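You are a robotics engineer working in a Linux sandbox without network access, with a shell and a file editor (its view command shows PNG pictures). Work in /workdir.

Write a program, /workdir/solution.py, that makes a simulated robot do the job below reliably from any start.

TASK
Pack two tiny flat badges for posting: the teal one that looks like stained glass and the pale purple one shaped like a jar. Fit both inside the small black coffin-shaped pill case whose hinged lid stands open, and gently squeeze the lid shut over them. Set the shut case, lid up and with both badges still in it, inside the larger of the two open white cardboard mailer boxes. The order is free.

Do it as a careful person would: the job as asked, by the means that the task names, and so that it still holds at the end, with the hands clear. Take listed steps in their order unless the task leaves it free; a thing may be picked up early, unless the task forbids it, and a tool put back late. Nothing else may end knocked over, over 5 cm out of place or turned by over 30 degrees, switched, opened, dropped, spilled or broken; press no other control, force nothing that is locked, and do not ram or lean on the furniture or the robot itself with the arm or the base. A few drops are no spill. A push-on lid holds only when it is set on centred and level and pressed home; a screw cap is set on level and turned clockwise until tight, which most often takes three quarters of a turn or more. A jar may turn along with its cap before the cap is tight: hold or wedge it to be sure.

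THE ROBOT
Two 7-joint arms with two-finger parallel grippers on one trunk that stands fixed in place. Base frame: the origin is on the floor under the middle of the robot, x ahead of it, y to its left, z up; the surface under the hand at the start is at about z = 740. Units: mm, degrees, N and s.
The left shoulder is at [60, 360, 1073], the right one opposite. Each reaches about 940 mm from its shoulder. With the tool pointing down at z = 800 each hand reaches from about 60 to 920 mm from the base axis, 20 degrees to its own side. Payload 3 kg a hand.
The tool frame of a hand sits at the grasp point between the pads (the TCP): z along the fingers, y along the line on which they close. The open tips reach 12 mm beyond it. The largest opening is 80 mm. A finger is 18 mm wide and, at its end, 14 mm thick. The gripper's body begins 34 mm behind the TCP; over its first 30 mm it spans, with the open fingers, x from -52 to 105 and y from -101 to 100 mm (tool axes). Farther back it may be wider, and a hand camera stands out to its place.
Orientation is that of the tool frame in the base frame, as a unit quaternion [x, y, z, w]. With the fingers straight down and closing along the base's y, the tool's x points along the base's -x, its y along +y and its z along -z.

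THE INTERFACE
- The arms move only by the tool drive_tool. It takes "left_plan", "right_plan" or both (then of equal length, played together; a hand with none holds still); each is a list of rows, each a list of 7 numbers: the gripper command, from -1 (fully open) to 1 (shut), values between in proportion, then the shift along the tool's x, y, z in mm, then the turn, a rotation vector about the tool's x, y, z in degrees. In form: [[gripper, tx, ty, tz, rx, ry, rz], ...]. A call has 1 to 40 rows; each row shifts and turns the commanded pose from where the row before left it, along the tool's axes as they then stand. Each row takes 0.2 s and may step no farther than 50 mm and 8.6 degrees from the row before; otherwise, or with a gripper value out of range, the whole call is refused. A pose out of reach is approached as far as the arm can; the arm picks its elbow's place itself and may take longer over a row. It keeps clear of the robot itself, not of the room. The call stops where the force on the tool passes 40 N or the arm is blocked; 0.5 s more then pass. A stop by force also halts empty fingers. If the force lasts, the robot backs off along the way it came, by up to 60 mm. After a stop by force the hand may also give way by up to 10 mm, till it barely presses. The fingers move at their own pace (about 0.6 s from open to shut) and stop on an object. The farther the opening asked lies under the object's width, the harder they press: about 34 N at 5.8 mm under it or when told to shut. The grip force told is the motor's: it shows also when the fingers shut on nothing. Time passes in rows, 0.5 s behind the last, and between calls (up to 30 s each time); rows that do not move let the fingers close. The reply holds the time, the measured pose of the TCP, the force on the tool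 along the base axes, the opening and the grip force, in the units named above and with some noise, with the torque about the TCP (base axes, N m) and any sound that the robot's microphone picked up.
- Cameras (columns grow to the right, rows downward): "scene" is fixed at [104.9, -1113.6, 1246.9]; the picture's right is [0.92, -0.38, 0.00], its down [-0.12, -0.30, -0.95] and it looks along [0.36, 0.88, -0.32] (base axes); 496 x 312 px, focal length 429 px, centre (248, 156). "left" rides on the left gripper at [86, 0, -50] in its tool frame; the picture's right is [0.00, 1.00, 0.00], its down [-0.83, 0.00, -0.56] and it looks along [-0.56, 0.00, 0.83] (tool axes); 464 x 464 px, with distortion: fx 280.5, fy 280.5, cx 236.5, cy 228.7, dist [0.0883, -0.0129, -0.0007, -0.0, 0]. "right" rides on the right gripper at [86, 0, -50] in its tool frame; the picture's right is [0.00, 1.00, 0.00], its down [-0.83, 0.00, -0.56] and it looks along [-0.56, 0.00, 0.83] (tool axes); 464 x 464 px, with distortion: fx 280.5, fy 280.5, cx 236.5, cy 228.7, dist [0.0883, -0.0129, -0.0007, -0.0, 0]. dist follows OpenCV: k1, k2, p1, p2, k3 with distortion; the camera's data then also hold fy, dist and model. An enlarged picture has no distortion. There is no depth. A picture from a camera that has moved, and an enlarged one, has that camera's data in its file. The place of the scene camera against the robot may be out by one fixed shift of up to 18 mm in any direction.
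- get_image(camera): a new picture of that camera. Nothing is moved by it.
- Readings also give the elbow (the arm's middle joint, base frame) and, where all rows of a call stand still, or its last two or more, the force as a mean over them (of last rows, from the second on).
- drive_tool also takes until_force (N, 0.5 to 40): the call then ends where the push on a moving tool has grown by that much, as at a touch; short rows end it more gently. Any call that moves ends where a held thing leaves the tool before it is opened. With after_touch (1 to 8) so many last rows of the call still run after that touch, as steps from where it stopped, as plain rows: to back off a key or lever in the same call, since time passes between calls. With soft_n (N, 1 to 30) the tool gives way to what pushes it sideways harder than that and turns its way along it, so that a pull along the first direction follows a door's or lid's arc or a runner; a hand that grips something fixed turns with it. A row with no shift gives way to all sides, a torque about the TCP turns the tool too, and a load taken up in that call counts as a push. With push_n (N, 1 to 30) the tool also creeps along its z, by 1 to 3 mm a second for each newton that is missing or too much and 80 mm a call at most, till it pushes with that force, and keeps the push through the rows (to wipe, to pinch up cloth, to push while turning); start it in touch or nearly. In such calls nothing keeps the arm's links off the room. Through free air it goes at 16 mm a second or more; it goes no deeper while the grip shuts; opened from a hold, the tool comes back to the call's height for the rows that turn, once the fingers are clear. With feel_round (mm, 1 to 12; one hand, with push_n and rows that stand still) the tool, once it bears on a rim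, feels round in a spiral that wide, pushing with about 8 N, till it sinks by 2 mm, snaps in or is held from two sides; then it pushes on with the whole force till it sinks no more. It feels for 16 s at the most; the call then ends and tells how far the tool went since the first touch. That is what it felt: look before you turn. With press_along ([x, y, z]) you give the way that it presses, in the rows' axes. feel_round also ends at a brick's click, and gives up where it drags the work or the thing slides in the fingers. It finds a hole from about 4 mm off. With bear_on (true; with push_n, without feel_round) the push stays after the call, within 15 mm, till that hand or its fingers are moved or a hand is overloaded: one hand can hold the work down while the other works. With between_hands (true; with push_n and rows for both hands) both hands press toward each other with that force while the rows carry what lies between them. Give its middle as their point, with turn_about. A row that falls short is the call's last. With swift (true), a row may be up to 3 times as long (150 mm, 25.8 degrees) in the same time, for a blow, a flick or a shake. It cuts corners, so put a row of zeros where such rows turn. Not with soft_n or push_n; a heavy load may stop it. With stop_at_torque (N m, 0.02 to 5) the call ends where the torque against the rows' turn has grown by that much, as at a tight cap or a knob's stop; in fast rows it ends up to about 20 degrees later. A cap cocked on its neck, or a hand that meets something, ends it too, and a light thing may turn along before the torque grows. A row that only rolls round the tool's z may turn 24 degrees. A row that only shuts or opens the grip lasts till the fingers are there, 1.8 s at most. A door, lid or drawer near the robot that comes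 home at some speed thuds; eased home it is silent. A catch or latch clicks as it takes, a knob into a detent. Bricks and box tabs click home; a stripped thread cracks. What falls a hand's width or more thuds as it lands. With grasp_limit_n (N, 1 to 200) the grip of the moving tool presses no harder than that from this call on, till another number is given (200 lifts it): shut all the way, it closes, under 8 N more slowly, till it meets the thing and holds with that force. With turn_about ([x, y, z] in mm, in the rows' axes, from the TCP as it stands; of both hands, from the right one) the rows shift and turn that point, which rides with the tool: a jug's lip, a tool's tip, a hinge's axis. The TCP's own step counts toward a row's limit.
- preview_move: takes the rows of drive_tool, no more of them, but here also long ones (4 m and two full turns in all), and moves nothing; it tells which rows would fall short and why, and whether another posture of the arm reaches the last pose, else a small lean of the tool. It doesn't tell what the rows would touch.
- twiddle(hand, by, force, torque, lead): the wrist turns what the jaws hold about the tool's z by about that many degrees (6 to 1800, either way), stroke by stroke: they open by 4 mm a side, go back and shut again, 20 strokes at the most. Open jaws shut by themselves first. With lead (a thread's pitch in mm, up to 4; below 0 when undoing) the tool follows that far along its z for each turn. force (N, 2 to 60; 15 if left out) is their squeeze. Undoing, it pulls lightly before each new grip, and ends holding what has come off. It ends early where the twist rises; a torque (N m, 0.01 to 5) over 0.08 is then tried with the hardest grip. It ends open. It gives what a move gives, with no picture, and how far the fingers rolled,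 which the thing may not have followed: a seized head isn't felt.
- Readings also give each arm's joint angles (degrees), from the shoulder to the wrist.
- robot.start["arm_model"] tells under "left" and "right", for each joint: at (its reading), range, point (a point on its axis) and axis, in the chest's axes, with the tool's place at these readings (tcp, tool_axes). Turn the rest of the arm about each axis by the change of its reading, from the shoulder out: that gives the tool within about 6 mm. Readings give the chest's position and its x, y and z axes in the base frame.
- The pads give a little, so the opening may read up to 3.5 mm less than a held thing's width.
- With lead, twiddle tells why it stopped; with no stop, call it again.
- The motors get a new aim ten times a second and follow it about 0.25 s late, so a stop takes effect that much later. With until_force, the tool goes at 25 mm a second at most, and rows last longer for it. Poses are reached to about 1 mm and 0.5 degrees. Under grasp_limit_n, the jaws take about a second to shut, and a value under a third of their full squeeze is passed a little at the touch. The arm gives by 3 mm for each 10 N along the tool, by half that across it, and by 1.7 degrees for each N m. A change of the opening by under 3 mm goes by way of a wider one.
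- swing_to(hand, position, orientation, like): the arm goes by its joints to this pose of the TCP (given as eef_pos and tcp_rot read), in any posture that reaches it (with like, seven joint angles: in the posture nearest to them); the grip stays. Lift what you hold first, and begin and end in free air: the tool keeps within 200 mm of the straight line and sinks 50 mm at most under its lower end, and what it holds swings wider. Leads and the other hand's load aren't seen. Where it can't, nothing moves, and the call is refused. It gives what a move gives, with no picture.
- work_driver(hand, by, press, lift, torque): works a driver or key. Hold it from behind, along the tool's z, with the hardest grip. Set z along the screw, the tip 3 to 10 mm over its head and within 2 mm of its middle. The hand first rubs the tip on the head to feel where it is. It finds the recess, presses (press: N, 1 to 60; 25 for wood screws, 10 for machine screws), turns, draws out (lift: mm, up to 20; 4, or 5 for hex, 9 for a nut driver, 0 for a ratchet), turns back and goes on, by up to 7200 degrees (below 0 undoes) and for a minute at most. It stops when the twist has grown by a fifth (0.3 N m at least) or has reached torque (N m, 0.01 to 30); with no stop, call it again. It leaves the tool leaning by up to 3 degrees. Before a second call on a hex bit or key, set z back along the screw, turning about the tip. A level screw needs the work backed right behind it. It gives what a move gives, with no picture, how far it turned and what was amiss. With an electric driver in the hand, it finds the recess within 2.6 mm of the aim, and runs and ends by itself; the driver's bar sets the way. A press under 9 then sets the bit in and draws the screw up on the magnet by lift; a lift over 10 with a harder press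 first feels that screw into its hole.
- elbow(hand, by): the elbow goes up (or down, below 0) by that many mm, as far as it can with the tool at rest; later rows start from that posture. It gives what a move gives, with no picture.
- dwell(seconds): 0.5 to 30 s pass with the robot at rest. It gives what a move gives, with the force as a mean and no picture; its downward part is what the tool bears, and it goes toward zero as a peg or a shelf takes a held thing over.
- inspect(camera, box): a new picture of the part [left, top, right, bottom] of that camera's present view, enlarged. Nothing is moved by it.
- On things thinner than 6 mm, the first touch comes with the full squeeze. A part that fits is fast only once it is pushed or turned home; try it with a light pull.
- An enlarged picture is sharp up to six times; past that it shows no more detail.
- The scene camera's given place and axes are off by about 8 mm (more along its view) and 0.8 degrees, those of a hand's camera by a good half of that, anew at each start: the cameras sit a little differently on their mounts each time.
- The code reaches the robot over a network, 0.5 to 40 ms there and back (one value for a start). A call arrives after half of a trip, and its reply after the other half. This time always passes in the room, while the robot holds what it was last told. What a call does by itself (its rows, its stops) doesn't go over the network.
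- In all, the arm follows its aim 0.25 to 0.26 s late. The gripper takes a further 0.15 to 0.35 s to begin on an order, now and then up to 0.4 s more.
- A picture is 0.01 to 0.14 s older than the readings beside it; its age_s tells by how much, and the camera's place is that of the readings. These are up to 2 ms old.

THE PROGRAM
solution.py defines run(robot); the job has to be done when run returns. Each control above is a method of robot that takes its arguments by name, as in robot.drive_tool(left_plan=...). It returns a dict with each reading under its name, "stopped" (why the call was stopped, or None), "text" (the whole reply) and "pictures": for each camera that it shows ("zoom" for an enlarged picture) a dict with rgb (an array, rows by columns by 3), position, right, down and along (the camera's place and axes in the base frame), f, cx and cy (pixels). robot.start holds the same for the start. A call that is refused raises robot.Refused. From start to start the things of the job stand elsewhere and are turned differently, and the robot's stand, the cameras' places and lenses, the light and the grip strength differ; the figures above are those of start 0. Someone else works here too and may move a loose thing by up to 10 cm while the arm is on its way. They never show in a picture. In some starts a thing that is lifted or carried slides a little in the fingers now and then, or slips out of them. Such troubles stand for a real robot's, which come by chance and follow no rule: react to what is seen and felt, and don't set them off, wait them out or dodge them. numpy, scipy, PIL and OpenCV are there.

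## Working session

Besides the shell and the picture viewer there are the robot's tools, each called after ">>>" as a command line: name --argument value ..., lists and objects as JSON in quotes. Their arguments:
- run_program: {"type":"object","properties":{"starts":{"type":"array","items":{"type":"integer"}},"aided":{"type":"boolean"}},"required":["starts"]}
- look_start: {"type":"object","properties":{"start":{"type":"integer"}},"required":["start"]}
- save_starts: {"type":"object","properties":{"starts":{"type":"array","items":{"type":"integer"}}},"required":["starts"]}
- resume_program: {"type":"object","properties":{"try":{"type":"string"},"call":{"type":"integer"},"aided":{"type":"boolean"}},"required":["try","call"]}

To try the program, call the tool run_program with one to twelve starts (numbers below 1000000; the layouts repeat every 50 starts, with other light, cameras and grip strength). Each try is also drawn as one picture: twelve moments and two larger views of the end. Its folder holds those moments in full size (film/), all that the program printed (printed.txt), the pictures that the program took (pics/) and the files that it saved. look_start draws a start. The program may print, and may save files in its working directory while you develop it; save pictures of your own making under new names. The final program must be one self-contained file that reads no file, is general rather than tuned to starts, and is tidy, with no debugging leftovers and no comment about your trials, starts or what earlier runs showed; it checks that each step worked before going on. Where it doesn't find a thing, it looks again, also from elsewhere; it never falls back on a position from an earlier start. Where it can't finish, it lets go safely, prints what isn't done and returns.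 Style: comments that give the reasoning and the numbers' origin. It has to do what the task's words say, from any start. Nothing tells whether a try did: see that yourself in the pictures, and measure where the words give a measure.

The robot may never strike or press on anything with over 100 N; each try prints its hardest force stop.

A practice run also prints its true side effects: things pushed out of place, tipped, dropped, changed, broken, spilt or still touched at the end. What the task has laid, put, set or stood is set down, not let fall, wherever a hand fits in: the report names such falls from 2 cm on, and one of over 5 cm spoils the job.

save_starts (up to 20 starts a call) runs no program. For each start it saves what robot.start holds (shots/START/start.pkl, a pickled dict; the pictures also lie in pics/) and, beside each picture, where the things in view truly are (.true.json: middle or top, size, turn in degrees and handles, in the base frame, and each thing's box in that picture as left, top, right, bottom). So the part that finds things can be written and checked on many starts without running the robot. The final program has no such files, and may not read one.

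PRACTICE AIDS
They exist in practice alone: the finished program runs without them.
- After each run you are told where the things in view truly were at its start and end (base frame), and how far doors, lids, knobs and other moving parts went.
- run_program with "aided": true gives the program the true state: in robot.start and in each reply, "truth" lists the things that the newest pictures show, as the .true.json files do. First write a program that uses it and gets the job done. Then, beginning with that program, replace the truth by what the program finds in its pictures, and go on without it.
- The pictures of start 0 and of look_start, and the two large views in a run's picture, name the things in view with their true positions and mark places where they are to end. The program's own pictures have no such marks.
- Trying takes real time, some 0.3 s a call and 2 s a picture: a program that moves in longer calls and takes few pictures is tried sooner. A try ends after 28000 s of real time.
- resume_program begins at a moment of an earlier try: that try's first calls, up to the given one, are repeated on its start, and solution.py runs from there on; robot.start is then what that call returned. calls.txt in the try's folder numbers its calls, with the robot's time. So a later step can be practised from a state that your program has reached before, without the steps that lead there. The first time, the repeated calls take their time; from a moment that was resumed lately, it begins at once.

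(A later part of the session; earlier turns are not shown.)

View /workdir/tmp/m.png

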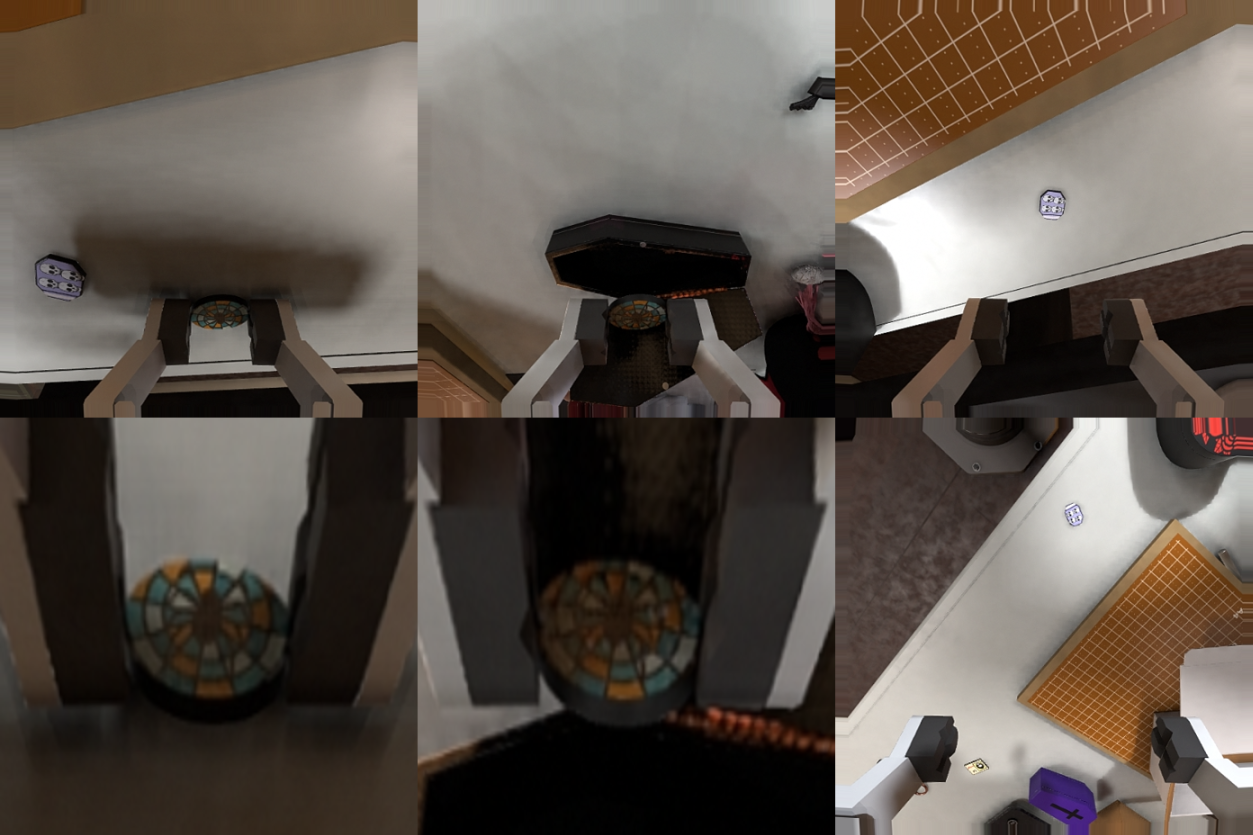

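```bash
cd /workdir && wc -l src/* && cat src/a_view.py src/b_map.py
```

```text
  342 src/a_view.py
   95 src/b_map.py
  268 src/c_find.py
  240 src/d_plan.py
  162 src/e_hand.py
  360 src/f_job.py
 1467 total
"""Pack two badges into the coffin pill case, shut it and set it into the large white mailer.

Both hand cameras first look the table over. Those pictures calibrate the cameras and give a
height map, against which every pose of a hand is checked. Each thing is measured again from
close by just before it is touched, and each step is checked before the next one begins.
Lengths are in mm, angles in degrees, forces in N.
"""
import copy
import itertools
from dataclasses import dataclass, replace
from functools import cached_property, lru_cache

import cv2
import numpy as np
from scipy import ndimage
from scipy.optimize import least_squares
from scipy.spatial import ConvexHull
from scipy.spatial.transform import Rotation

TABLE = 740.0  # given; a touch with the fingertips has the last word
UP = np.array([0.0, 0.0, 1.0])


class Stuck(Exception):
    """A step cannot be done as things stand; the text says why."""


# ---------------------------------------------------------------- geometry


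def turn(axis, degrees):
    return Rotation.from_euler(axis, degrees, degrees=True).as_matrix()


def heading(yaw):
    return np.array([np.cos(np.radians(yaw)), np.sin(np.radians(yaw)), 0.0])


def bearing(vector):
    return float(np.degrees(np.arctan2(vector[1], vector[0])))


def wrapped(degrees, period=360.0):
    return (degrees + period / 2) % period - period / 2


def pointing_down(yaw, pitch=0.0, roll=0.0):
    """Tool axes with the fingers down. At yaw 0 they close along the base's y and the camera
    is on the robot's side; a pitch of 34 makes the camera look straight down."""
    return turn("z", yaw) @ np.diag([-1.0, 1.0, -1.0]) @ turn("y", pitch) @ turn("x", roll)


def placed(points, spot):
    """Points of a thing's own frame in the base frame. A spot begins (x, y, z of its foot, yaw)."""
    return np.asarray(points, float) @ turn("z", spot[3]).T + spot[:3]


def prism(outline, low, high):
    return np.array([(x, y, z) for z in (low, high) for x, y in outline], float)


def block(xs, ys, zs):
    return np.array(list(itertools.product(xs, ys, zs)), float)


# The hand in its tool frame, from the given sizes and from pictures of it.
TIP = 12.3  # the fingertips lie this far beyond the TCP
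PAD = 14.6  # thickness of a finger's end
CAMERA_AT = np.array([86.0, 0.0, -50.0])
CAMERA_ALONG = np.array([-0.563, 0.0, 0.826])


def finger_blocks(gap):
    """Each finger as three blocks (x, y and z ranges), for it widens from its end upward."""
    return [
        ((-wide, wide), (side * gap / 2, side * (gap / 2 + thick)), zs)
        for side in (-1, 1)
        for wide, thick, zs in ((8.8, PAD, (-5, TIP)), (11, 20, (-13, -5)), (11, 26, (-34, -13)))
    ]


def hand_blocks(gap):
    body = ((-21, 21), (-101, 101), (-103, -34))
    motor = ((-52, -21), (-16, 16), (-80, -44))
    stalk = ((21, 73), (-13, 13), (-100, -65))
    camera = [((73, 100), (-13, 13), (-82, -47)), ((100, 110), (-13, 13), (-82, -60))]
    return finger_blocks(gap) + [body, motor, stalk] + camera


# ---------------------------------------------------------------- pictures


class Grid:
    """Square cells on a level plane: rows run along x, columns along y."""

    def __init__(self, low, high, cell):
        self.cell = cell
        self.first = np.array(low[:2], float) + cell / 2
        self.shape = tuple(int(round((b - a) / cell)) for a, b in zip(low[:2], high[:2]))

    @classmethod
    def around(cls, middle, reach, cell):
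        return cls(np.array(middle[:2]) - reach, np.array(middle[:2]) + reach, cell)

    def index(self, points):
        return (np.asarray(points)[..., :2] - self.first) / self.cell

    def point(self, index):
        return self.first + np.asarray(index, float) * self.cell

    def read(self, layer, points):
        index = np.clip(np.rint(self.index(points)).astype(int), 0, np.array(self.shape) - 1)
        return layer[index[..., 0], index[..., 1]]

    def covered(self, parts):
        """The cells under convex parts."""
        mask = np.zeros(self.shape, np.uint8)
        for part in parts:
            corners = np.rint(self.index(part)[:, ::-1] * 16).astype(np.int32)
            cv2.fillConvexPoly(mask, cv2.convexHull(corners), 1, shift=4)
        return mask > 0


class View:
    """A picture of a hand camera, undistorted, with the place that it was taken from."""

    def __init__(self, picture, mount, tcp, axes, gap):
        self.tcp, self.axes, self.gap = tcp, axes, gap
        self.told_place = np.array(picture["position"], float)
        told_axes = np.column_stack([picture[key] for key in ("right", "down", "along")])
        self.told_axes = Rotation.from_matrix(told_axes).as_matrix()
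        # The given centre counts from the picture's edge, OpenCV's from the first pixel's middle.
        self.lens = np.array([[picture["f"], 0, picture["cx"] - 0.5],
                              [0, picture.get("fy", picture["f"]), picture["cy"] - 0.5],
                              [0, 0, 1]])
        self.size = picture["rgb"].shape[1::-1]
        maps = cv2.initUndistortRectifyMap(self.lens, np.array(picture.get("dist", [0.0] * 5)),
                                           None, self.lens, self.size, cv2.CV_32FC1)
        self.rgb = cv2.remap(picture["rgb"], *maps, cv2.INTER_CUBIC, borderMode=cv2.BORDER_REPLICATE)
        self.grey = self.rgb.mean(axis=2, dtype=np.float32)
        self.framed = cv2.remap(np.ones(self.grey.shape, np.uint8), *maps, cv2.INTER_NEAREST) > 0
        self.remount(mount)
        self.mask_fingers()

    def remount(self, mount):
        """mount: how the camera truly sits, as a shift and a turn in its own axes."""
        self.place = self.told_place + self.told_axes @ mount[:3]
        self.look = self.told_axes @ Rotation.from_rotvec(mount[3:], degrees=True).as_matrix()

    def mask_fingers(self):
        self.clear = self.framed.copy()
        for ranges in finger_blocks(self.gap):
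            self.hide(block(*ranges))

    def hide(self, tool_points):
        """Leave out the pixels behind a convex thing that rides with the tool."""
        self.clear &= ~self.silhouette([tool_points @ self.axes.T + self.tcp])

    def silhouette(self, parts):
        """The pixels that show convex parts, and 2 mm round them."""
        mask = np.zeros(self.clear.shape, np.uint8)
        for part in parts:
            corners = self.project((part[:, None] + block(*[(-2, 2)] * 3)).reshape(-1, 3))
            cv2.fillConvexPoly(mask, cv2.convexHull(np.rint(corners).astype(np.int32)), 1)
        return mask > 0

    def project(self, points):
        seen = (np.asarray(points, float) - self.place) @ self.look @ self.lens.T
        return seen[..., :2] / np.maximum(seen[..., 2:], 1.0)

    def rays(self, pixels):
        rays = np.column_stack([pixels, np.ones(len(pixels))]) @ np.linalg.inv(self.lens).T @ self.look.T
        return rays / np.linalg.norm(rays, axis=1, keepdims=True)

    def shadow(self, points, z):
        """Where points seem to lie on the level z, seen from here."""
        rays = np.asarray(points, float) - self.place
        return self.place + rays * (z - self.place[2]) / rays[:, 2:]

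    def shows(self, points):
        columns, rows = np.rint(self.project(np.atleast_2d(points))).astype(int).T
        inside = (columns >= 0) & (rows >= 0) & (columns < self.size[0]) & (rows < self.size[1])
        return inside & self.clear[rows * inside, columns * inside]

    def mm_per_pixel(self, point):
        return float((np.asarray(point) - self.place) @ self.look[:, 2]) / self.lens[0, 0]

    def plane(self, grid, z, axes=np.eye(3), origin=np.zeros(3)):
        """The homography from the cells of grid, on the level z of some frame, to pixels."""
        cells = np.array([[0, grid.cell, grid.first[0]], [grid.cell, 0, grid.first[1]], [0, 0, z]])
        cells = axes @ cells
        cells[:, 2] += origin - self.place
        return self.lens @ self.look.T @ cells

    def flatten(self, layer, grid, z, outside=0, how=cv2.INTER_LINEAR, **frame):
        """A layer of this picture as it would look from straight above if all lay on level z."""
        return cv2.warpPerspective(layer, self.plane(grid, z, **frame), grid.shape[::-1],
                                   flags=how | cv2.WARP_INVERSE_MAP, borderValue=(outside,) * 4)

    def flat_clear(self, grid, z):
        return self.flatten(self.clear.astype(np.uint8), grid, z, how=cv2.INTER_NEAREST) > 0


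def blurred(layer, sigma):
    return cv2.GaussianBlur(np.asarray(layer, np.float32), (0, 0), sigma)


def disc(radius):
    return cv2.getStructuringElement(cv2.MORPH_ELLIPSE, (2 * int(round(radius)) + 1,) * 2)


def grown(mask, radius):
    return cv2.dilate(mask.astype(np.uint8), disc(radius)) > 0


def calibrate(views):
    """The true mount of a hand camera, which is off by up to 11 mm: the one with which the
    rays through matching spots of its pictures meet. None if the pictures share too little."""
    sift = cv2.SIFT_create(nfeatures=900, contrastThreshold=0.02, enable_precise_upscale=True)
    found = [sift.detectAndCompute(view.grey.astype(np.uint8), view.clear.astype(np.uint8))
             for view in views]
    pairs = []
    for i, j in itertools.combinations(range(len(views)), 2):
        if min(len(found[i][0]), len(found[j][0])) > 5:
            matches = [best for best, second in cv2.BFMatcher().knnMatch(found[i][1], found[j][1], k=2)
                       if best.distance < 0.75 * second.distance]
            if len(matches) > 5:
                pairs.append((views[i], np.array([found[i][0][m.queryIdx].pt for m in matches]),
                              views[j], np.array([found[j][0][m.trainIdx].pt for m in matches])))

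    def misses(mount):
        """By how many pixels each two rays miss each other, and at what height."""
        for view in views:
            view.remount(mount)
        miss, height = [np.zeros(0)], [np.zeros(0)]
        for a, pixels_a, b, pixels_b in pairs:
            ray_a, ray_b, base = a.rays(pixels_a), b.rays(pixels_b), b.place - a.place
            across = np.cross(ray_a, ray_b)
            square = np.maximum((across ** 2).sum(axis=1), 1e-12)
            far_a = (np.cross(base, ray_b) * across).sum(axis=1) / square
            far_b = (np.cross(base, ray_a) * across).sum(axis=1) / square
            miss.append(across @ base / np.sqrt(square) / np.hypot(far_a, far_b) * a.lens[0, 0])
            height.append(a.place[2] + ray_a[:, 2] * far_a)
        return np.concatenate(miss), np.concatenate(height)

    mount = np.zeros(6)
    pull = np.array([0.05] * 3 + [0.4] * 3)  # weakly toward the told mount
    for gate, noise in ((20.0, 3.0), (3.0, 0.5), (1.2, 0.3)):
        miss, height = misses(mount)
        good = (np.abs(miss) < gate) & (height > TABLE - 20) & (height < TABLE + 160)
        if good.sum() < 80:
            return None
        mount = least_squares(lambda m: np.r_[misses(m)[0][good], m * pull], mount,
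                              loss="cauchy", f_scale=noise).x
    for view in views:
        view.remount(mount)
        view.mask_fingers()
    return mount


def outline_of(view, parts, common):
    """Points all along the outline of convex parts in a picture: of what they cover together,
    or of what they have in common. Gives the mix of the parts' corners that makes each point,
    and the outward direction there."""
    corners = view.project(np.vstack(parts))
    starts = np.cumsum([0] + [len(part) for part in parts])
    hulls = [start + cv2.convexHull(corners[start:end].astype(np.float32), returnPoints=False).ravel()
             for start, end in zip(starts, starts[1:])]
    sides = []
    for hull in hulls:
        step = corners[np.roll(hull, -1)] - corners[hull]
        length = np.maximum(np.linalg.norm(step, axis=1), 1e-9)
        sides.append((length, step[:, ::-1] * [1, -1] / length[:, None]))
    spacing = max(1.5, sum(length.sum() for length, _ in sides) / 260)
    slit = 3 / view.mm_per_pixel(parts[0].mean(axis=0))  # narrower gaps between parts don't show
    mixes, normals = [], []
    for own, (hull, (length, outward)) in enumerate(zip(hulls, sides)):
        along = np.arange(spacing / 2, length.sum(), spacing)
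        side = np.searchsorted(np.cumsum(length), along)
        share = 1 - (np.cumsum(length)[side] - along) / length[side]
        mix = np.zeros((len(side), len(corners)))
        mix[np.arange(len(side)), hull[side]] = 1 - share
        mix[np.arange(len(side)), np.roll(hull, -1)[side]] += share
        keep = np.ones(len(side), bool)
        for other, out in itertools.product(set(range(len(parts))) - {own}, (0, 0 if common else slit)):
            probes = mix @ corners + out * outward[side]
            beyond = ((probes[:, None] - corners[hulls[other]]) * sides[other][1]).sum(axis=2)
            keep &= (beyond.max(axis=1) < 0) == common
        mixes.append(mix[keep])
        normals.append(outward[side][keep])
    return np.vstack(mixes), np.vstack(normals)


def fit_outline(parts_at, start, trust, views, shade, step, reaches, common=False):
    """Move a model until its outline lies on the pictures' edges.

    parts_at(values) gives the model's convex parts; trust tells how far each value may be off
    at the start. shade(view) is a layer that falls by at least step from inside the outline to
    outside it. reaches (mm) are how far to look for that edge, round by round. Gives the values
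    and the share of the outline that has such an edge within 0.8 mm (or 1.2 pixels) of it.
    """
    start, trust = np.array(start, float), np.array(trust, float)
    change, values, support = np.zeros(len(start)), start, 0.0
    layers = [blurred(shade(view), max(0.6, view.lens[0, 0] / 900)) for view in views]
    for reach in reaches:
        parts = parts_at(values)
        corners = np.vstack(parts)
        edges, count = [], 0
        for view, layer in zip(views, layers):
            mix, normal = outline_of(view, parts, common)
            shown = view.shows(mix @ corners)
            if shown.sum() < 10:
                continue
            mix, normal = mix[shown], normal[shown]
            scale = view.mm_per_pixel(corners.mean(axis=0))
            pace = max(0.5, 0.2 / scale)  # pixels between samples; a fall is taken over 6 of them
            half = int(np.ceil(max(reach / scale, 2.0) / pace))
            offsets = pace * np.arange(-half - 3, half + 4)
            pixels = view.project(mix @ corners)
            lines = (pixels[:, None] + offsets[:, None] * normal[:, None]).astype(np.float32)
            profile = cv2.remap(layer, lines, None, cv2.INTER_LINEAR, borderMode=cv2.BORDER_REPLICATE)
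            fall = profile[:, :-6] - profile[:, 6:]
            peak = np.clip(fall.argmax(axis=1), 1, 2 * half - 1)
            before, at, after = (fall[np.arange(len(peak)), peak + k] for k in (-1, 0, 1))
            fine = np.clip((after - before) / np.maximum(4 * at - 2 * (before + after), 1e-6), -1, 1)
            target = pixels + (pace * (peak - half + fine))[:, None] * normal
            good = at > step
            edges.append((view, mix[good], normal[good], target[good], scale / max(0.8, 1.2 * scale)))
            count += len(good)
        if not count:
            return values, 0.0

        def misses(trial):
            points = np.vstack(parts_at(trial))
            return np.concatenate([((view.project(mix @ points) - target) * normal).sum(axis=1) * unit
                                   for view, mix, normal, target, unit in edges])

        change = least_squares(lambda c: np.r_[misses(start + c * trust), 0.3 * c], change,
                               loss="cauchy", f_scale=max(0.4, reach / 4), max_nfev=12).x
        values = start + change * trust
        support = (np.abs(misses(values)) < 1).sum() / count
    return values, support


# ---------------------------------------------------------------- the height map


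def table_coloured(view):
    """Pixels that may show the bare table: its grey, in light or shade, under any colour cast."""
    rgb = blurred(view.rgb, 1.0) + 4
    grey = rgb.mean(axis=2)
    bright = np.percentile(grey[view.clear], 90)
    tint = np.log(rgb / grey[..., None])
    pale = view.clear & (grey > 0.5 * bright) & (grey < 250) & (np.abs(tint).max(axis=2) < 0.2)
    cast = np.median(tint[pale], axis=0) if pale.sum() > 500 else np.zeros(3)
    neutral = (np.abs(tint - cast).max(axis=2) < 0.11) | (rgb.min(axis=2) > 235)
    return neutral & (grey > 0.25 * bright)


class HeightMap:
    """How high things stand on the table, and where it is bare.

    Where the pictures, laid on a level, agree in their fine detail, a surface lies on that level.
    Space in front of such a surface, or in front of table-coloured pixels, is free. All else is
    taken as solid, so plain dark things come out too large rather than too small.
    The parts named as loose are looked through: they are going to be moved.
    """

    grid = Grid((240, -600), (960, 420), 2.0)  # all of the table that the arms reach
    levels = np.arange(TABLE - 2, TABLE + 160, 3.0)

    def __init__(self, views, loose):
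        grid, levels = self.grid, self.levels
        agreement = self.agreement(views, loose)
        depths, votes, seen = [], 0, 0
        for view in views:
            through = view.silhouette(loose)
            coloured = table_coloured(view) | through
            best = np.where(through, 1, 0.15).astype(np.float32)
            depth = np.where(coloured, TABLE, 2000).astype(np.float32)
            for z, layer in zip(levels, agreement):
                score = cv2.warpPerspective(layer, view.plane(grid, z), view.size)
                depth[score > best] = z
                best = np.maximum(best, score)
            depths.append(np.where(view.clear, depth, np.float32(3000)))
            clear = view.flat_clear(grid, TABLE)
            votes = votes + clear * view.flatten(coloured.astype(np.float32), grid, TABLE + 1)
            seen = seen + clear
        bare = cv2.medianBlur((votes > np.maximum(0.4 * seen, 1.5)).astype(np.uint8), 5) > 0
        # Nothing stands between the robot and the table's front edge.
        front = np.argmax(bare.sum(axis=1) > 0.35 * np.maximum((seen > 1).sum(axis=1), 100)) + 3

        self.top = np.full(grid.shape, TABLE, np.float32)
        self.edges = np.zeros_like(agreement)
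        below = np.ones(grid.shape, bool)
        for k, z in enumerate(levels[1:], 1):
            free, watched = np.zeros((2, *grid.shape), np.uint8)
            for view, depth in zip(views, depths):
                behind = view.flatten(depth, grid, z, 3000, cv2.INTER_NEAREST)
                free += behind < z - 3.1
                watched += behind < 3000
            solid = free < np.maximum(1, 0.3 * watched)
            solid[:front] = False
            self.edges[k] = np.maximum(agreement[k], 0) * solid
            # What neither shows detail nor rests on something is a blind spot in mid-air.
            below = solid & (grown(below, 1) | (agreement[k] > 0.15))
            self.top[below] = z
        self.top = cv2.medianBlur(self.top, 5)  # specks under 6 mm across are grain
        # Plain white card looks like the table, but is ringed by its own high edge.
        self.bare = bare & (self.top < TABLE + 5) & ~ndimage.binary_fill_holes(self.top > TABLE + 30)
        self.bare[:front] = False

    def agreement(self, views, loose):
        """For each level and cell, the mean correlation of all pairs of pictures, less what
        so few pictures would reach by chance."""
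        details = []
        for view in views:
            log = np.log(blurred(view.rgb, 0.7) + 25)
            grey = log.mean(axis=2)
            detail = np.dstack([grey, (log[..., 0] - log[..., 2]) / 2, log[..., 1] - grey])
            usable = ~grown(~view.clear | view.silhouette(loose), 6)
            details.append(np.dstack([detail - blurred(detail, 3.0), usable]).astype(np.float32))
        layers = []
        for z in self.levels:
            total = np.zeros((*self.grid.shape, 3), np.float32)
            own, count = np.zeros((2, *self.grid.shape), np.float32)
            for view, detail in zip(views, details):
                flat = view.flatten(detail, self.grid, z)
                usable, flat = flat[..., 3] > 0.99, flat[..., :3]
                power = np.einsum("ijk,ijk->ij", flat, flat)
                gain = usable / np.sqrt(blurred(power, 1.8) + 0.03 ** 2)  # 0.03 is above the grain
                total += flat * gain[..., None]
                own += power * gain ** 2
                count += usable
            mean = (np.einsum("ijk,ijk->ij", total, total) - own) / np.maximum(count * (count - 1), 1)
            layers.append(blurred(mean, 1.8) * (count >= 3) - 0.7 / np.maximum(count, 1))
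        return np.array(layers, np.float32)
```

```bash
cd /workdir && cat src/c_find.py
```

```text
# ---------------------------------------------------------------- the pill case

# Measured by triangulation from close pictures. In the case's frame +y points to the coffin's
# head and +x to its front, the side with the catch; the hinge runs along the back of the leg.
CASE_OUTLINE = np.array([(-10.2, -45.9), (10.7, -43.4), (20.6, 19.3),
                         (10.6, 46.4), (-9.3, 44.1), (-22.2, 8.3)])
CASE_CAVITY = np.array([(-7.8, -43.1), (8.5, -41.2), (18.0, 19.1),
                        (8.9, 43.7), (-7.5, 41.8), (-19.6, 8.1)])
CASE_FLOOR, CASE_RIM, CASE_TOP = 3.0, 15.3, 20.4
HINGE_AT, HINGE_AXIS = np.array([-11.5, -38.1, 15.1]), heading(101.6)
LID_OPEN = 115.0  # the hinge's stop


def case_parts(case):
    """The corners of the tray and of the lid; case is (x, y, z, yaw, angle of the lid)."""
    swing = Rotation.from_rotvec(-case[4] * HINGE_AXIS, degrees=True).as_matrix()
    lid = (prism(CASE_OUTLINE, CASE_RIM + 0.2, CASE_TOP) - HINGE_AT) @ swing.T + HINGE_AT
    return [placed(prism(CASE_OUTLINE, 0, CASE_RIM), case), placed(lid, case)]


def darkness(view, point):
    """0 for the ground's grey round point, 1 for black. The case's glossy walls mirror the table
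    at a third of its brightness; on this scale they count as mostly dark."""
    grid = Grid.around(point, 75, 3.0)
    near = view.flatten(view.grey, grid, point[2])[view.flat_clear(grid, point[2])]
    ground = max(np.percentile(near if len(near) > 100 else view.grey, 75), 20)
    return (np.log(2 / (np.maximum(view.grey / ground, 0.15) + 1)) / np.log(2 / 1.15)).astype(np.float32)


def fit_case(views, guess, reaches=(6, 3, 1.5)):
    """The case's place from its black outline, and the share of it that the pictures bear out."""
    return fit_outline(case_parts, guess, (8, 8, 0, 8, 4), views,
                       lambda view: darkness(view, guess), 0.1, reaches)


def nearest_views(views, point, count):
    showing = [view for view in views if view.shows(point + block((-40, 40), (-40, 40), [0])).all()]
    return sorted(showing, key=lambda view: np.linalg.norm(view.place - point))[:count]


def match_case(views, middle, reach, lids):
    """The place within reach of middle where the case's silhouette stands out best."""
    cell, half, rim = 2.0, 90, middle[2] + CASE_RIM
    grid, stamp = Grid.around(middle, reach + half, cell), Grid.around(middle, half, cell)
    layers = [view.flatten(darkness(view, middle) * view.clear, grid, rim) for view in views]
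    best = (-np.inf, None)
    for lid, yaw in itertools.product(lids, range(0, 360, 10)):
        parts, total = case_parts(np.r_[middle, yaw, lid]), 0
        for view, layer in zip(views, layers):
            inside = stamp.covered([view.shadow(part, rim) for part in parts])
            ring = grown(inside, 4) & ~inside
            pattern = (inside / inside.sum() - ring / ring.sum()).astype(np.float32)
            total = total + cv2.matchTemplate(layer, pattern, cv2.TM_CCORR)
        if total.max() > best[0]:
            shift = np.array(np.unravel_index(total.argmax(), total.shape)) * cell - reach
            best = (total.max(), np.r_[middle[:2] + shift, middle[2], yaw, lid])
    return best[1]


def find_case(views, lids, near=None, floor=TABLE):
    """The case anywhere in these pictures, or within 120 mm of near; None if it is not there."""
    grid = HeightMap.grid if near is None else Grid.around(near, 120, 2.0)
    total, count = 0, 0
    for view in views:
        clear = view.flat_clear(grid, floor + CASE_RIM)
        layer = -np.log(view.grey + 20)
        total = total + clear * view.flatten(layer - np.median(layer[view.clear]), grid, floor + CASE_RIM)
        count = count + clear
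    dark = total / np.maximum(count, 1)
    # A dark patch some 50 mm across, with lighter surroundings.
    patch = (blurred(dark, 6) - blurred(dark, 20)) * (count >= min(3, len(views)))
    peaks = np.argwhere((patch == ndimage.maximum_filter(patch, 25)) & (patch > 0.1))
    best = (0.6, None)
    for peak in sorted(peaks, key=lambda p: -patch[tuple(p)])[:8]:
        middle = np.r_[grid.point(peak), floor]
        close = nearest_views(views, middle, 4)
        if close:
            case, support = fit_case(close, match_case(close, middle, 44, lids), (9, 5, 3, 1.5))
            if support > best[0]:
                best = (support, case)
    return best[1]


# ---------------------------------------------------------------- the mailer

# The larger mailer's inside, from close pictures. The smaller one is only 62 wide and 30 deep.
BOX_LENGTH, BOX_WIDTH, BOX_DEPTH = 155.5, 103.7, 66.0
BOX_FLAP = 46.0  # length of the dust flaps on its short walls


def rectangle(length, width, z):
    return np.array([(-1, -1, 0), (1, -1, 0), (1, 1, 0), (-1, 1, 0)]) * [length / 2, width / 2, 0] + z * UP


def box_parts(box):
    """The floor and the inner edge of the rim; box is (x, y, z of its floor, yaw of its length)."""
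    return [placed(rectangle(BOX_LENGTH, BOX_WIDTH, up), box) for up in (0, BOX_DEPTH)]


def brownness(view):
    rgb = view.rgb.astype(np.float32) + 12
    return np.log(rgb[..., 0] / rgb[..., 2])


def fit_box(views, guess, reaches=(8, 4, 2, 1.5)):
    """The box's place from what shows of its brown floor between its white walls."""
    return fit_outline(box_parts, guess, (8, 8, 2, 5), views, brownness, 0.15, reaches, common=True)


def find_box(views, heights):
    """The large mailer: a rim of its size in the height map, white, round a brown floor."""
    grid = heights.grid
    levels = (heights.levels > TABLE + BOX_DEPTH - 6) & (heights.levels < TABLE + BOX_DEPTH + 45)
    edges, zs = heights.edges[levels], heights.levels[levels]
    stamp, guesses = Grid.around((0, 0), 101, grid.cell), []
    for yaw in range(0, 180, 3):
        outer, inner = (stamp.covered([placed(rectangle(BOX_LENGTH + more, BOX_WIDTH + more, 0), (0, 0, 0, yaw))])
                        for more in (6, -4))
        rim = (outer & ~inner).astype(np.float32)
        score = cv2.filter2D(edges.max(axis=0), -1, rim / rim.sum(), borderType=cv2.BORDER_CONSTANT)
        for peak in np.argwhere((score == ndimage.maximum_filter(score, 21)) & (score > 0.1)):
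            guesses.append((score[tuple(peak)], *grid.point(peak), yaw, np.argwhere(rim) + peak - 50))
    tried, best = [], (0.5, None)
    for _, x, y, yaw, cells in sorted(guesses, key=lambda guess: -guess[0]):
        if len(tried) == 8 or any(np.hypot(x - a, y - b) < 15 and abs(wrapped(yaw - c, 180)) < 15
                                  for a, b, c in tried):
            continue
        tried.append((x, y, yaw))
        rows, columns = np.clip(cells, 0, np.array(grid.shape) - 1).T
        rim = zs[edges[:, rows, columns].sum(axis=1).argmax()]
        close = nearest_views(views, np.array([x, y, rim]), 4)
        if close:
            box, support = fit_box(close, (x, y, rim - BOX_DEPTH, yaw))
            if support > best[0]:
                best = (support, box)
    return best[1]


def flap_tip(end, lean):
    """The free edge of the dust flap on one end, leaning outward by lean, in the box's frame."""
    out, up = BOX_FLAP * np.sin(np.radians(lean)), BOX_FLAP * np.cos(np.radians(lean))
    return block([end * (BOX_LENGTH / 2 + out)], (-BOX_WIDTH / 2, BOX_WIDTH / 2), [BOX_DEPTH + up])


def flap_lean(views, box, end):
    """The lean at which the flap's free edge lies on an edge in most of the pictures."""
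    views = nearest_views(views, box[:3] + BOX_DEPTH * UP, 7)
    layers = [np.log(blurred(view.rgb, 0.6) + 20) for view in views]

    def contrast(lean):
        for view, layer in zip(views, layers):
            pixels = view.project(placed(np.linspace(*flap_tip(end, lean), 30)[3:-3], box))
            normal = (pixels[-1] - pixels[0])[::-1] * [1, -1] / np.linalg.norm(pixels[-1] - pixels[0])
            sides = cv2.remap(layer, np.float32([pixels + 1.5 * normal, pixels - 1.5 * normal]), None,
                              cv2.INTER_LINEAR)
            yield min(np.linalg.norm(sides[0] - sides[1], axis=1).mean(), 0.6)

    return max(range(-20, 80, 2), key=lambda lean: sum(contrast(lean)))


def box_ends(leans):
    """The short walls and their flaps as thin plates, in the box's frame."""
    plates = []
    for end, lean in leans.items():
        rim = block([end * BOX_LENGTH / 2], (-BOX_WIDTH / 2, BOX_WIDTH / 2), [BOX_DEPTH])
        plates += [np.vstack([rim, rim - BOX_DEPTH * UP]), np.vstack([rim, flap_tip(end, lean)])]
    return [np.vstack([plate, plate + [np.sign(plate[0, 0]), 0, 0]]) for plate in plates]


# ---------------------------------------------------------------- the badges

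TEAL, JAR = "teal badge", "jar badge"
# Both are 24 long and 19 wide: one an oval 3 thick, the other an octagon 2 thick.
BADGE_THICKNESS = {TEAL: 3.0, JAR: 2.0}
# Their colours against the table's, as logarithms, and by how much light and camera change them:
# brightness, green over red, blue over green, and the scatter of red over blue. The last is large
# for the teal badge's teal and orange panes, the third for the jar's lavender.
BADGE_COLOUR = {TEAL: ((-0.52, 0.04, -0.095, 0.17), (0.28, 0.06, 0.07, 0.11)),
                JAR: ((-0.09, -0.01, 0.14, 0.035), (0.25, 0.04, 0.06, 0.04))}


def badge_parts(badge):
    return [placed(block((-12, 12), (-9.5, 9.5), (0, 3)), badge)]


def log_colours(view, grid, z):
    """The picture laid on the level z, smoothed so that near and far pictures come out alike."""
    scale = (view.place[2] - z) / view.lens[0, 0]
    return np.log(view.flatten(blurred(view.rgb, 0.5 * grid.cell / scale), grid, z) + 15)


def unlikeness(kind, colours, cell):
    """How far the 16 mm disc round each cell is from a badge's colours; under 1 it may be one."""
    weights = disc(8 / cell) / disc(8 / cell).sum()
    red, green, blue = cv2.split(cv2.filter2D(colours, -1, weights))
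    square = cv2.filter2D((colours[..., 0] - colours[..., 2]) ** 2, -1, weights)
    scatter = np.sqrt(np.maximum(square - (red - blue) ** 2, 0))
    usual, leeway = BADGE_COLOUR[kind]
    seen = np.dstack([(red + green + blue) / 3, green - red, blue - green, scatter])
    return np.sqrt((((seen - usual) / leeway) ** 4).sum(axis=2))


def measure_badge(view, near, floor):
    """The place of the badge within 8 mm of near, from the patch that differs from the ground
    round it, and how cleanly it stands out (1 at best)."""
    cell = 0.5
    grid = Grid.around(near, 28, cell)
    points = grid.point(np.indices(grid.shape).transpose(1, 2, 0))
    radius = np.linalg.norm(points - near[:2], axis=2)
    colours = log_colours(view, grid, floor + 1.2)
    around = colours[(radius > 16) & (radius < 22)]
    light = around.mean(axis=1)
    colours -= np.median(around[light >= np.percentile(light, 30)], axis=0)
    light = colours.mean(axis=2)
    # Shadows change the brightness but hardly the tint, so the tint counts for more.
    odd = np.hypot(light / 0.35, np.abs(colours - light[..., None]).max(axis=2) / 0.045) > 1
    odd = cv2.morphologyEx(odd.astype(np.uint8), cv2.MORPH_CLOSE, disc(1.5 / cell))
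    inside, ring = radius < 10.5, (radius > 13) & (radius < 17)
    score = cv2.filter2D(odd.astype(np.float32), -1, inside / inside.sum() - ring / ring.sum())
    score = blurred(score, 1 / cell) * (radius < 8)
    middle = points[np.unravel_index(score.argmax(), score.shape)]
    patch = points[ndimage.binary_fill_holes(odd & (np.linalg.norm(points - middle, axis=2) < 14.5))]
    if len(patch) < 10:
        return np.r_[middle, floor, 0], 0.0
    # Seen at a slant, the badge's 2.5 mm side adds to its length toward the camera.
    slant = (middle - view.place[:2]) / (view.place[2] - floor) * 2.5
    spread = np.cov(patch.T) - 2.6 * np.outer(slant, slant) / max(np.linalg.norm(slant), 1e-6)
    return np.r_[patch.mean(axis=0), floor, bearing(np.linalg.eigh(spread)[1][:, 1])], score.max()


def find_badge(views, kind, near=None, reach=150, floor=TABLE):
    """Where most of the pictures show this badge, anywhere or within reach of near; else None."""
    cell = 2.0
    grid = HeightMap.grid if near is None else Grid.around(near, reach + 30, cell)
    sightings = []
    for view in views:
        ground = cv2.medianBlur(view.flatten(view.rgb, grid, floor + 1), 31).astype(np.float32)
        unlike = unlikeness(kind, log_colours(view, grid, floor + 1) - np.log(ground + 15), cell)
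        unlike[grown(~view.flat_clear(grid, floor), 12 / cell)] = np.inf
        labels, count = ndimage.label(unlike < 1.3)
        patches = sorted(range(1, count + 1), key=lambda label: -np.sum(labels == label))
        for centre in ndimage.center_of_mass(unlike < 1.3, labels, patches[:4]):
            badge, score = measure_badge(view, grid.point(centre), floor)
            if score > 0.5 and grid.read(unlike, badge) < 1.3:
                sightings.append(np.r_[badge, score])
    if not sightings:
        return None
    sightings = np.array(sightings)
    together = np.linalg.norm(sightings[:, None, :2] - sightings[:, :2], axis=2) < 4
    group = sightings[together[np.argmax(together @ sightings[:, 4])]]
    if len(group) < min(2, len(views)):
        return None
    yaw = np.angle(np.exp(2j * np.radians(group[:, 3])).sum(), deg=True) / 2
    return np.r_[np.median(group[:, :3], axis=0), yaw]


def lies_in(case, kind, view):
    """Whether the case's black tray shows a third of this badge's area in the badge's colours."""
    grid, z = Grid.around(case, 70, 1.0), case[2] + CASE_FLOOR + 3
    colours, clear = log_colours(view, grid, z), view.flat_clear(grid, z)
    light = colours.mean(axis=2)
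    colours -= np.median(colours[clear & (light >= np.median(light[clear]))], axis=0)
    tray = grid.covered([placed(prism(CASE_CAVITY, 0, 0), case)]) & clear
    lavender = colours[..., 2] - colours[..., 1] > 0.06
    bright = colours.mean(axis=2) > (-0.6 if kind == JAR else -1.0)
    return (tray & bright & (lavender if kind == JAR else True)).sum() > 110
```

```bash
cd /workdir && cat src/d_plan.py
```

```text
# ---------------------------------------------------------------- poses and room

# From the arm's model: the last joint's axis lies 207 mm behind the TCP, the wrist 88 mm beside
# it, and the wrist gets at most 719 mm from the shoulder.
WRIST_BEHIND, WRIST_BESIDE, ARM_LENGTH = 207.0, 88.0, 719.0


@dataclass(frozen=True)
class Pose:
    """A pose of a hand: its TCP, the angles of pointing_down, and the fingers' opening."""

    tcp: np.ndarray
    yaw: float = 0.0
    pitch: float = 0.0
    roll: float = 0.0
    gap: float = 80.0

    @cached_property
    def axes(self):
        return pointing_down(self.yaw, self.pitch, self.roll)

    def points(self, tool_points):
        return tool_points @ self.axes.T + self.tcp

    def at(self, spot):
        """This pose, which is given in a thing's own frame, when the thing stands at spot."""
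        return replace(self, tcp=placed(self.tcp, spot), yaw=self.yaw + spot[3])

    def raised(self, by):
        return replace(self, tcp=self.tcp + by * UP)

    def at_height(self, z):
        return self.raised(z - self.tcp[2])

    def upright(self):
        """The pose with the fingers straight down and the wrist where it is."""
        return Pose(self.tcp - WRIST_BEHIND * self.axes[:, 2] * [1, 1, 0], self.yaw, gap=self.gap)

    def mixed(self, other, share):
        """The pose that share of the way to other, with other's opening."""
        return Pose(*[(1 - share) * getattr(self, key) + share * getattr(other, key)
                      for key in ("tcp", "yaw", "pitch", "roll")], other.gap)

    def steps(self, goal, length):
        """Poses on the straight way to goal, at most length and 8 degrees (a row's limit) apart."""
        swing = sum(abs(getattr(goal, key) - getattr(self, key)) for key in ("yaw", "pitch", "roll"))
        count = max(1, int(np.ceil(max(np.linalg.norm(goal.tcp - self.tcp) / length, swing / 8))))
        return [self.mixed(goal, (k + 1) / count) for k in range(count)]


def camera_at(place, yaw, pitch):
    return Pose(place - pointing_down(yaw, pitch) @ CAMERA_AT, yaw, pitch)


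def filled(ranges):
    """Points all through a block, 8 mm apart across and 18 along the fingers."""
    return block(*[np.linspace(a, b, int(np.ceil(abs(b - a) / pitch)) + 1)
                   for (a, b), pitch in zip(ranges, (8, 8, 18))])


@lru_cache(maxsize=None)
def hand_points(gap):
    return np.vstack([filled(ranges) for ranges in hand_blocks(gap)])


def distance_to(part):
    """A function that tells how far points are from a convex part; it errs on the near side."""
    faces = np.unique(ConvexHull(part).equations.round(4), axis=0)
    return lambda points: (points @ faces[:, :3].T + faces[:, 3]).max(axis=1)


class Room:
    """How much room there is beside the things of the height map, and round some loose parts."""

    def __init__(self, heights):
        self.grid, self.levels, self.solids = heights.grid, heights.levels, []
        # The map is good to 3 mm in height. What is under 7 mm high is print, shadow or as flat.
        self.free = np.array([self.inside(heights.top <= max(z - 3, TABLE + 7)) for z in self.levels]
                             + [np.full(self.grid.shape, 100)], np.uint8)
        self.table = self.inside(heights.bare)

    def inside(self, mask):
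        return np.minimum(cv2.distanceTransform(mask.astype(np.uint8), cv2.DIST_L2, 5) * self.grid.cell, 100)

    def beside(self, parts):
        room = copy.copy(self)
        room.solids = self.solids + [distance_to(part) for part in parts]
        return room

    def around(self, points):
        level = np.clip(np.searchsorted(self.levels, points[:, 2]) - 1, 0, None)
        level[points[:, 2] > self.levels[-1] + 6] = -1
        rows, columns = np.clip(np.rint(self.grid.index(points)).astype(int), 0,
                                np.array(self.grid.shape) - 1).T
        room = float(self.free[level, rows, columns].min())
        return min([room] + [solid(points).min() for solid in self.solids if room > 0])

    def clearance(self, *poses):
        return min(self.around(pose.points(hand_points(round(pose.gap)))) for pose in poses)

    def on_table(self, points):
        """How far these points, which stand on the table, are from anything but bare table."""
        return min(float(self.grid.read(self.table, points).min()), self.around(points))


# ---------------------------------------------------------------- ways to do each step


@dataclass(frozen=True)
class Way:
    """The poses that a step takes, in the frame of the thing handled. The drawback counts
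    against the way's room, in mm."""

    drawback: float
    poses: tuple

    def at(self, spot):
        return [pose.at(spot) for pose in self.poses]


def tip_at(point, yaw, pitch=0.0, roll=0.0, gap=80.0, across=0.0):
    """The pose with the fingertips at point: their middle, or the spot so far across from it."""
    return Pose(point - pointing_down(yaw, pitch, roll) @ [0, across, TIP], yaw, pitch, roll, gap)


def badge_ways():
    """Across its width a badge is held best; gripped askew, it turns square to the pads.
    A lean takes the gripper's body away from a tall neighbour and the camera over it."""
    for yaw, pitch, gap in itertools.product(range(0, 360, 15), (0, -6, 6, -13, 13, -20), (38, 29)):
        askew = abs(wrapped(yaw, 180))
        drawback = min(askew / 5, 4 + (90 - askew) / 5) + abs(pitch) / 2 + (38 - gap) / 3
        yield Way(drawback, (tip_at(5.5 * abs(np.sin(np.radians(pitch))) * UP, yaw, pitch, gap=gap),))


def squeezing(side, gap, out=0.0):
    """The hand astride the open case and rolled by 25 degrees: the low finger backs the front
    wall 8 mm above the table, the high one folds the lid over and ends on top of it."""
    return tip_at(np.array([20.0, 15.0, 8.0]) + out * heading(5), 5 - 90 * side, 0, 25 * side, gap,
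                  side * gap / 2)


def hook_ways():
    """One finger of the open hand in the widest part of the tray, where it fits at any yaw.
    The gripper's body then reaches only 54 mm beyond it."""
    tray, lid = map(distance_to, case_parts((0, 0, 0, 0, LID_OPEN)))
    for yaw, side, roll, pitch in itertools.product(range(0, 360, 15), (1, -1), (0, 12), (0, -15)):
        pose = tip_at(np.array([-1.0, 10.0, 9.0]), yaw, pitch, side * roll, 80, side * (40 + PAD / 2))
        other_finger = pose.points(filled(finger_blocks(80)[0 if side > 0 else 3]))
        if lid(pose.points(hand_points(80))).min() > 4 and tray(other_finger).min() > 10:
            yield Way(roll / 4 - pitch / 4, (pose,))


BADGE_WAYS = sorted(badge_ways(), key=lambda way: way.drawback)
# The fingers close along the case, where they have room to let go; from the front the camera sees in.
LAY_WAYS = [Way(drawback, (tip_at(np.array([-0.3, 5.0, CASE_FLOOR]), yaw, gap=26),))
            for drawback, yaw in ((0, 180), (4, 0))]
SQUEEZE_WAYS = [Way(0, (squeezing(side, 80, 3), squeezing(side, 56), squeezing(side, 32)))
                for side in (1, -1)]
# One pad lies flat on the front wall of the leg, the other meets the back shoulder right opposite.
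LIFT_WAYS = [Way(0, (tip_at(np.array([-2.1, 5.1, 10.0]), yaw, gap=58),)) for yaw in (81, -99)]
# Opened to 41 inside the tray, the fingers fill its narrow ends but for 1.5 mm a side, and steer it.
# Their tips stay 9.5 mm up, clear of two badges.
CAGE_WAYS = [Way(drawback, tuple(tip_at(np.array([0.7, 2.0, 9.5]), yaw, gap=gap) for gap in (20, 41)))
             for drawback, yaw in ((0, 180), (2, 0))]
HOOK_WAYS = list(hook_ways())


def open_ways(ways, spot, hands, room, margin=5.0):
    """Each (score, hand, way) that can be done with that margin when the thing is at spot."""
    for way in ways:
        poses = way.at(spot)
        able = [hand for hand in hands if hand.reaches(*poses)]
        if able and (clearance := room.clearance(*poses)) >= margin:
            # The first 6 mm of room count threefold, and more than 16 make a way no better.
            score = min(clearance, 16) + 2 * min(clearance, 6) - way.drawback
            yield from ((score, hand, way) for hand in able)


def ranked(options):
    return [option[1:] for option in sorted(options, key=lambda option: -option[0])]


def is_open(*arguments):
    return next(open_ways(*arguments), None) is not None


def spots_round(spot, reach, turns):
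    """Spots for a thing on the table, the nearest first; a degree counts as half a mm."""
    steps = np.arange(-reach, reach + 1, 12.0)
    moves = block(steps, steps, turns)
    for dx, dy, dyaw in moves[np.argsort(np.hypot(*moves.T[:2]) + np.abs(moves[:, 2]) / 2)]:
        yield np.r_[spot[0] + dx, spot[1] + dy, TABLE, spot[3] + dyaw, spot[4:]]


def along(outline, pace):
    """Points all along a closed outline."""
    ends = zip(outline, np.roll(outline, -1, axis=0))
    return np.vstack([np.linspace(a, b, int(np.linalg.norm(b - a) / pace) + 2) for a, b in ends])


CASE_FOOT = along(prism(CASE_OUTLINE, 0, 0)[:6], 6.0)


def stow_ways(box, leans, load, slid, hand):
    """Each (score, pose in the box's frame) that sets the held case into the box.

    The gripper's body is longer than the box, so it comes to rest across the rim, with the case
    1 cm over the floor. Camera and motor then have to fit between the two flaps.
    """
    ends = [distance_to(plate) for plate in box_ends(leans)]
    points = np.vstack([hand_points(46), load.shape + [slid, 0, 0]])
    for yaw, pitch, shift in itertools.product((0, 180), (0, 3, 6, 9), range(-40, 41, 2)):
        pose = Pose(np.array([shift, 0.0, 0.0]), yaw, pitch, gap=46)
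        pose = pose.raised(BOX_DEPTH - pose.points(block((-21, 21), [0], [-34]))[:, 2].min())
        spare = min(hand.spare_reach(pose.at(box).raised(up)) for up in (0, 150))
        if spare > 2 and (room := min(end(pose.points(points)).min() for end in ends)) > 0:
            yield room + min(spare, 12) / 3 - pitch / 5, pose


def plan_drag(case, hands, room, ways, turns, will_do):
    """How to slide the open case over bare table to the nearest spot that will do:
    (hand, way, the spots on the way), or None."""
    options = ranked(open_ways(ways, case, hands, room, 4.0))[:12]
    lid = along(case_parts((0, 0, 0, 0, LID_OPEN))[1][:6], 12.0)
    # Where it stands the map may show less room than the 4 mm asked for on the way.
    foot_room, lid_room = min(room.on_table(placed(CASE_FOOT, case)), 4), min(room.around(placed(lid, case)), 4)
    for goal in spots_round(case, 180, turns) if options else ():
        if room.on_table(placed(CASE_FOOT, goal)) < 10 or not will_do(goal):
            continue
        for via in ((case + goal) / 2, np.r_[goal[:3], case[3:]]):
            track = np.vstack([np.linspace(case, via, 12), np.linspace(via, goal, 12)])
            if all(room.on_table(placed(CASE_FOOT, spot)) >= foot_room
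                   and room.around(placed(lid, spot)) >= lid_room for spot in track):
                for hand, way in options:
                    poses = [way.poses[-1].at(spot) for spot in track]
                    if hand.reaches(*poses) and room.clearance(*poses) >= 4:
                        return hand, way, (via, goal)
    return None
```

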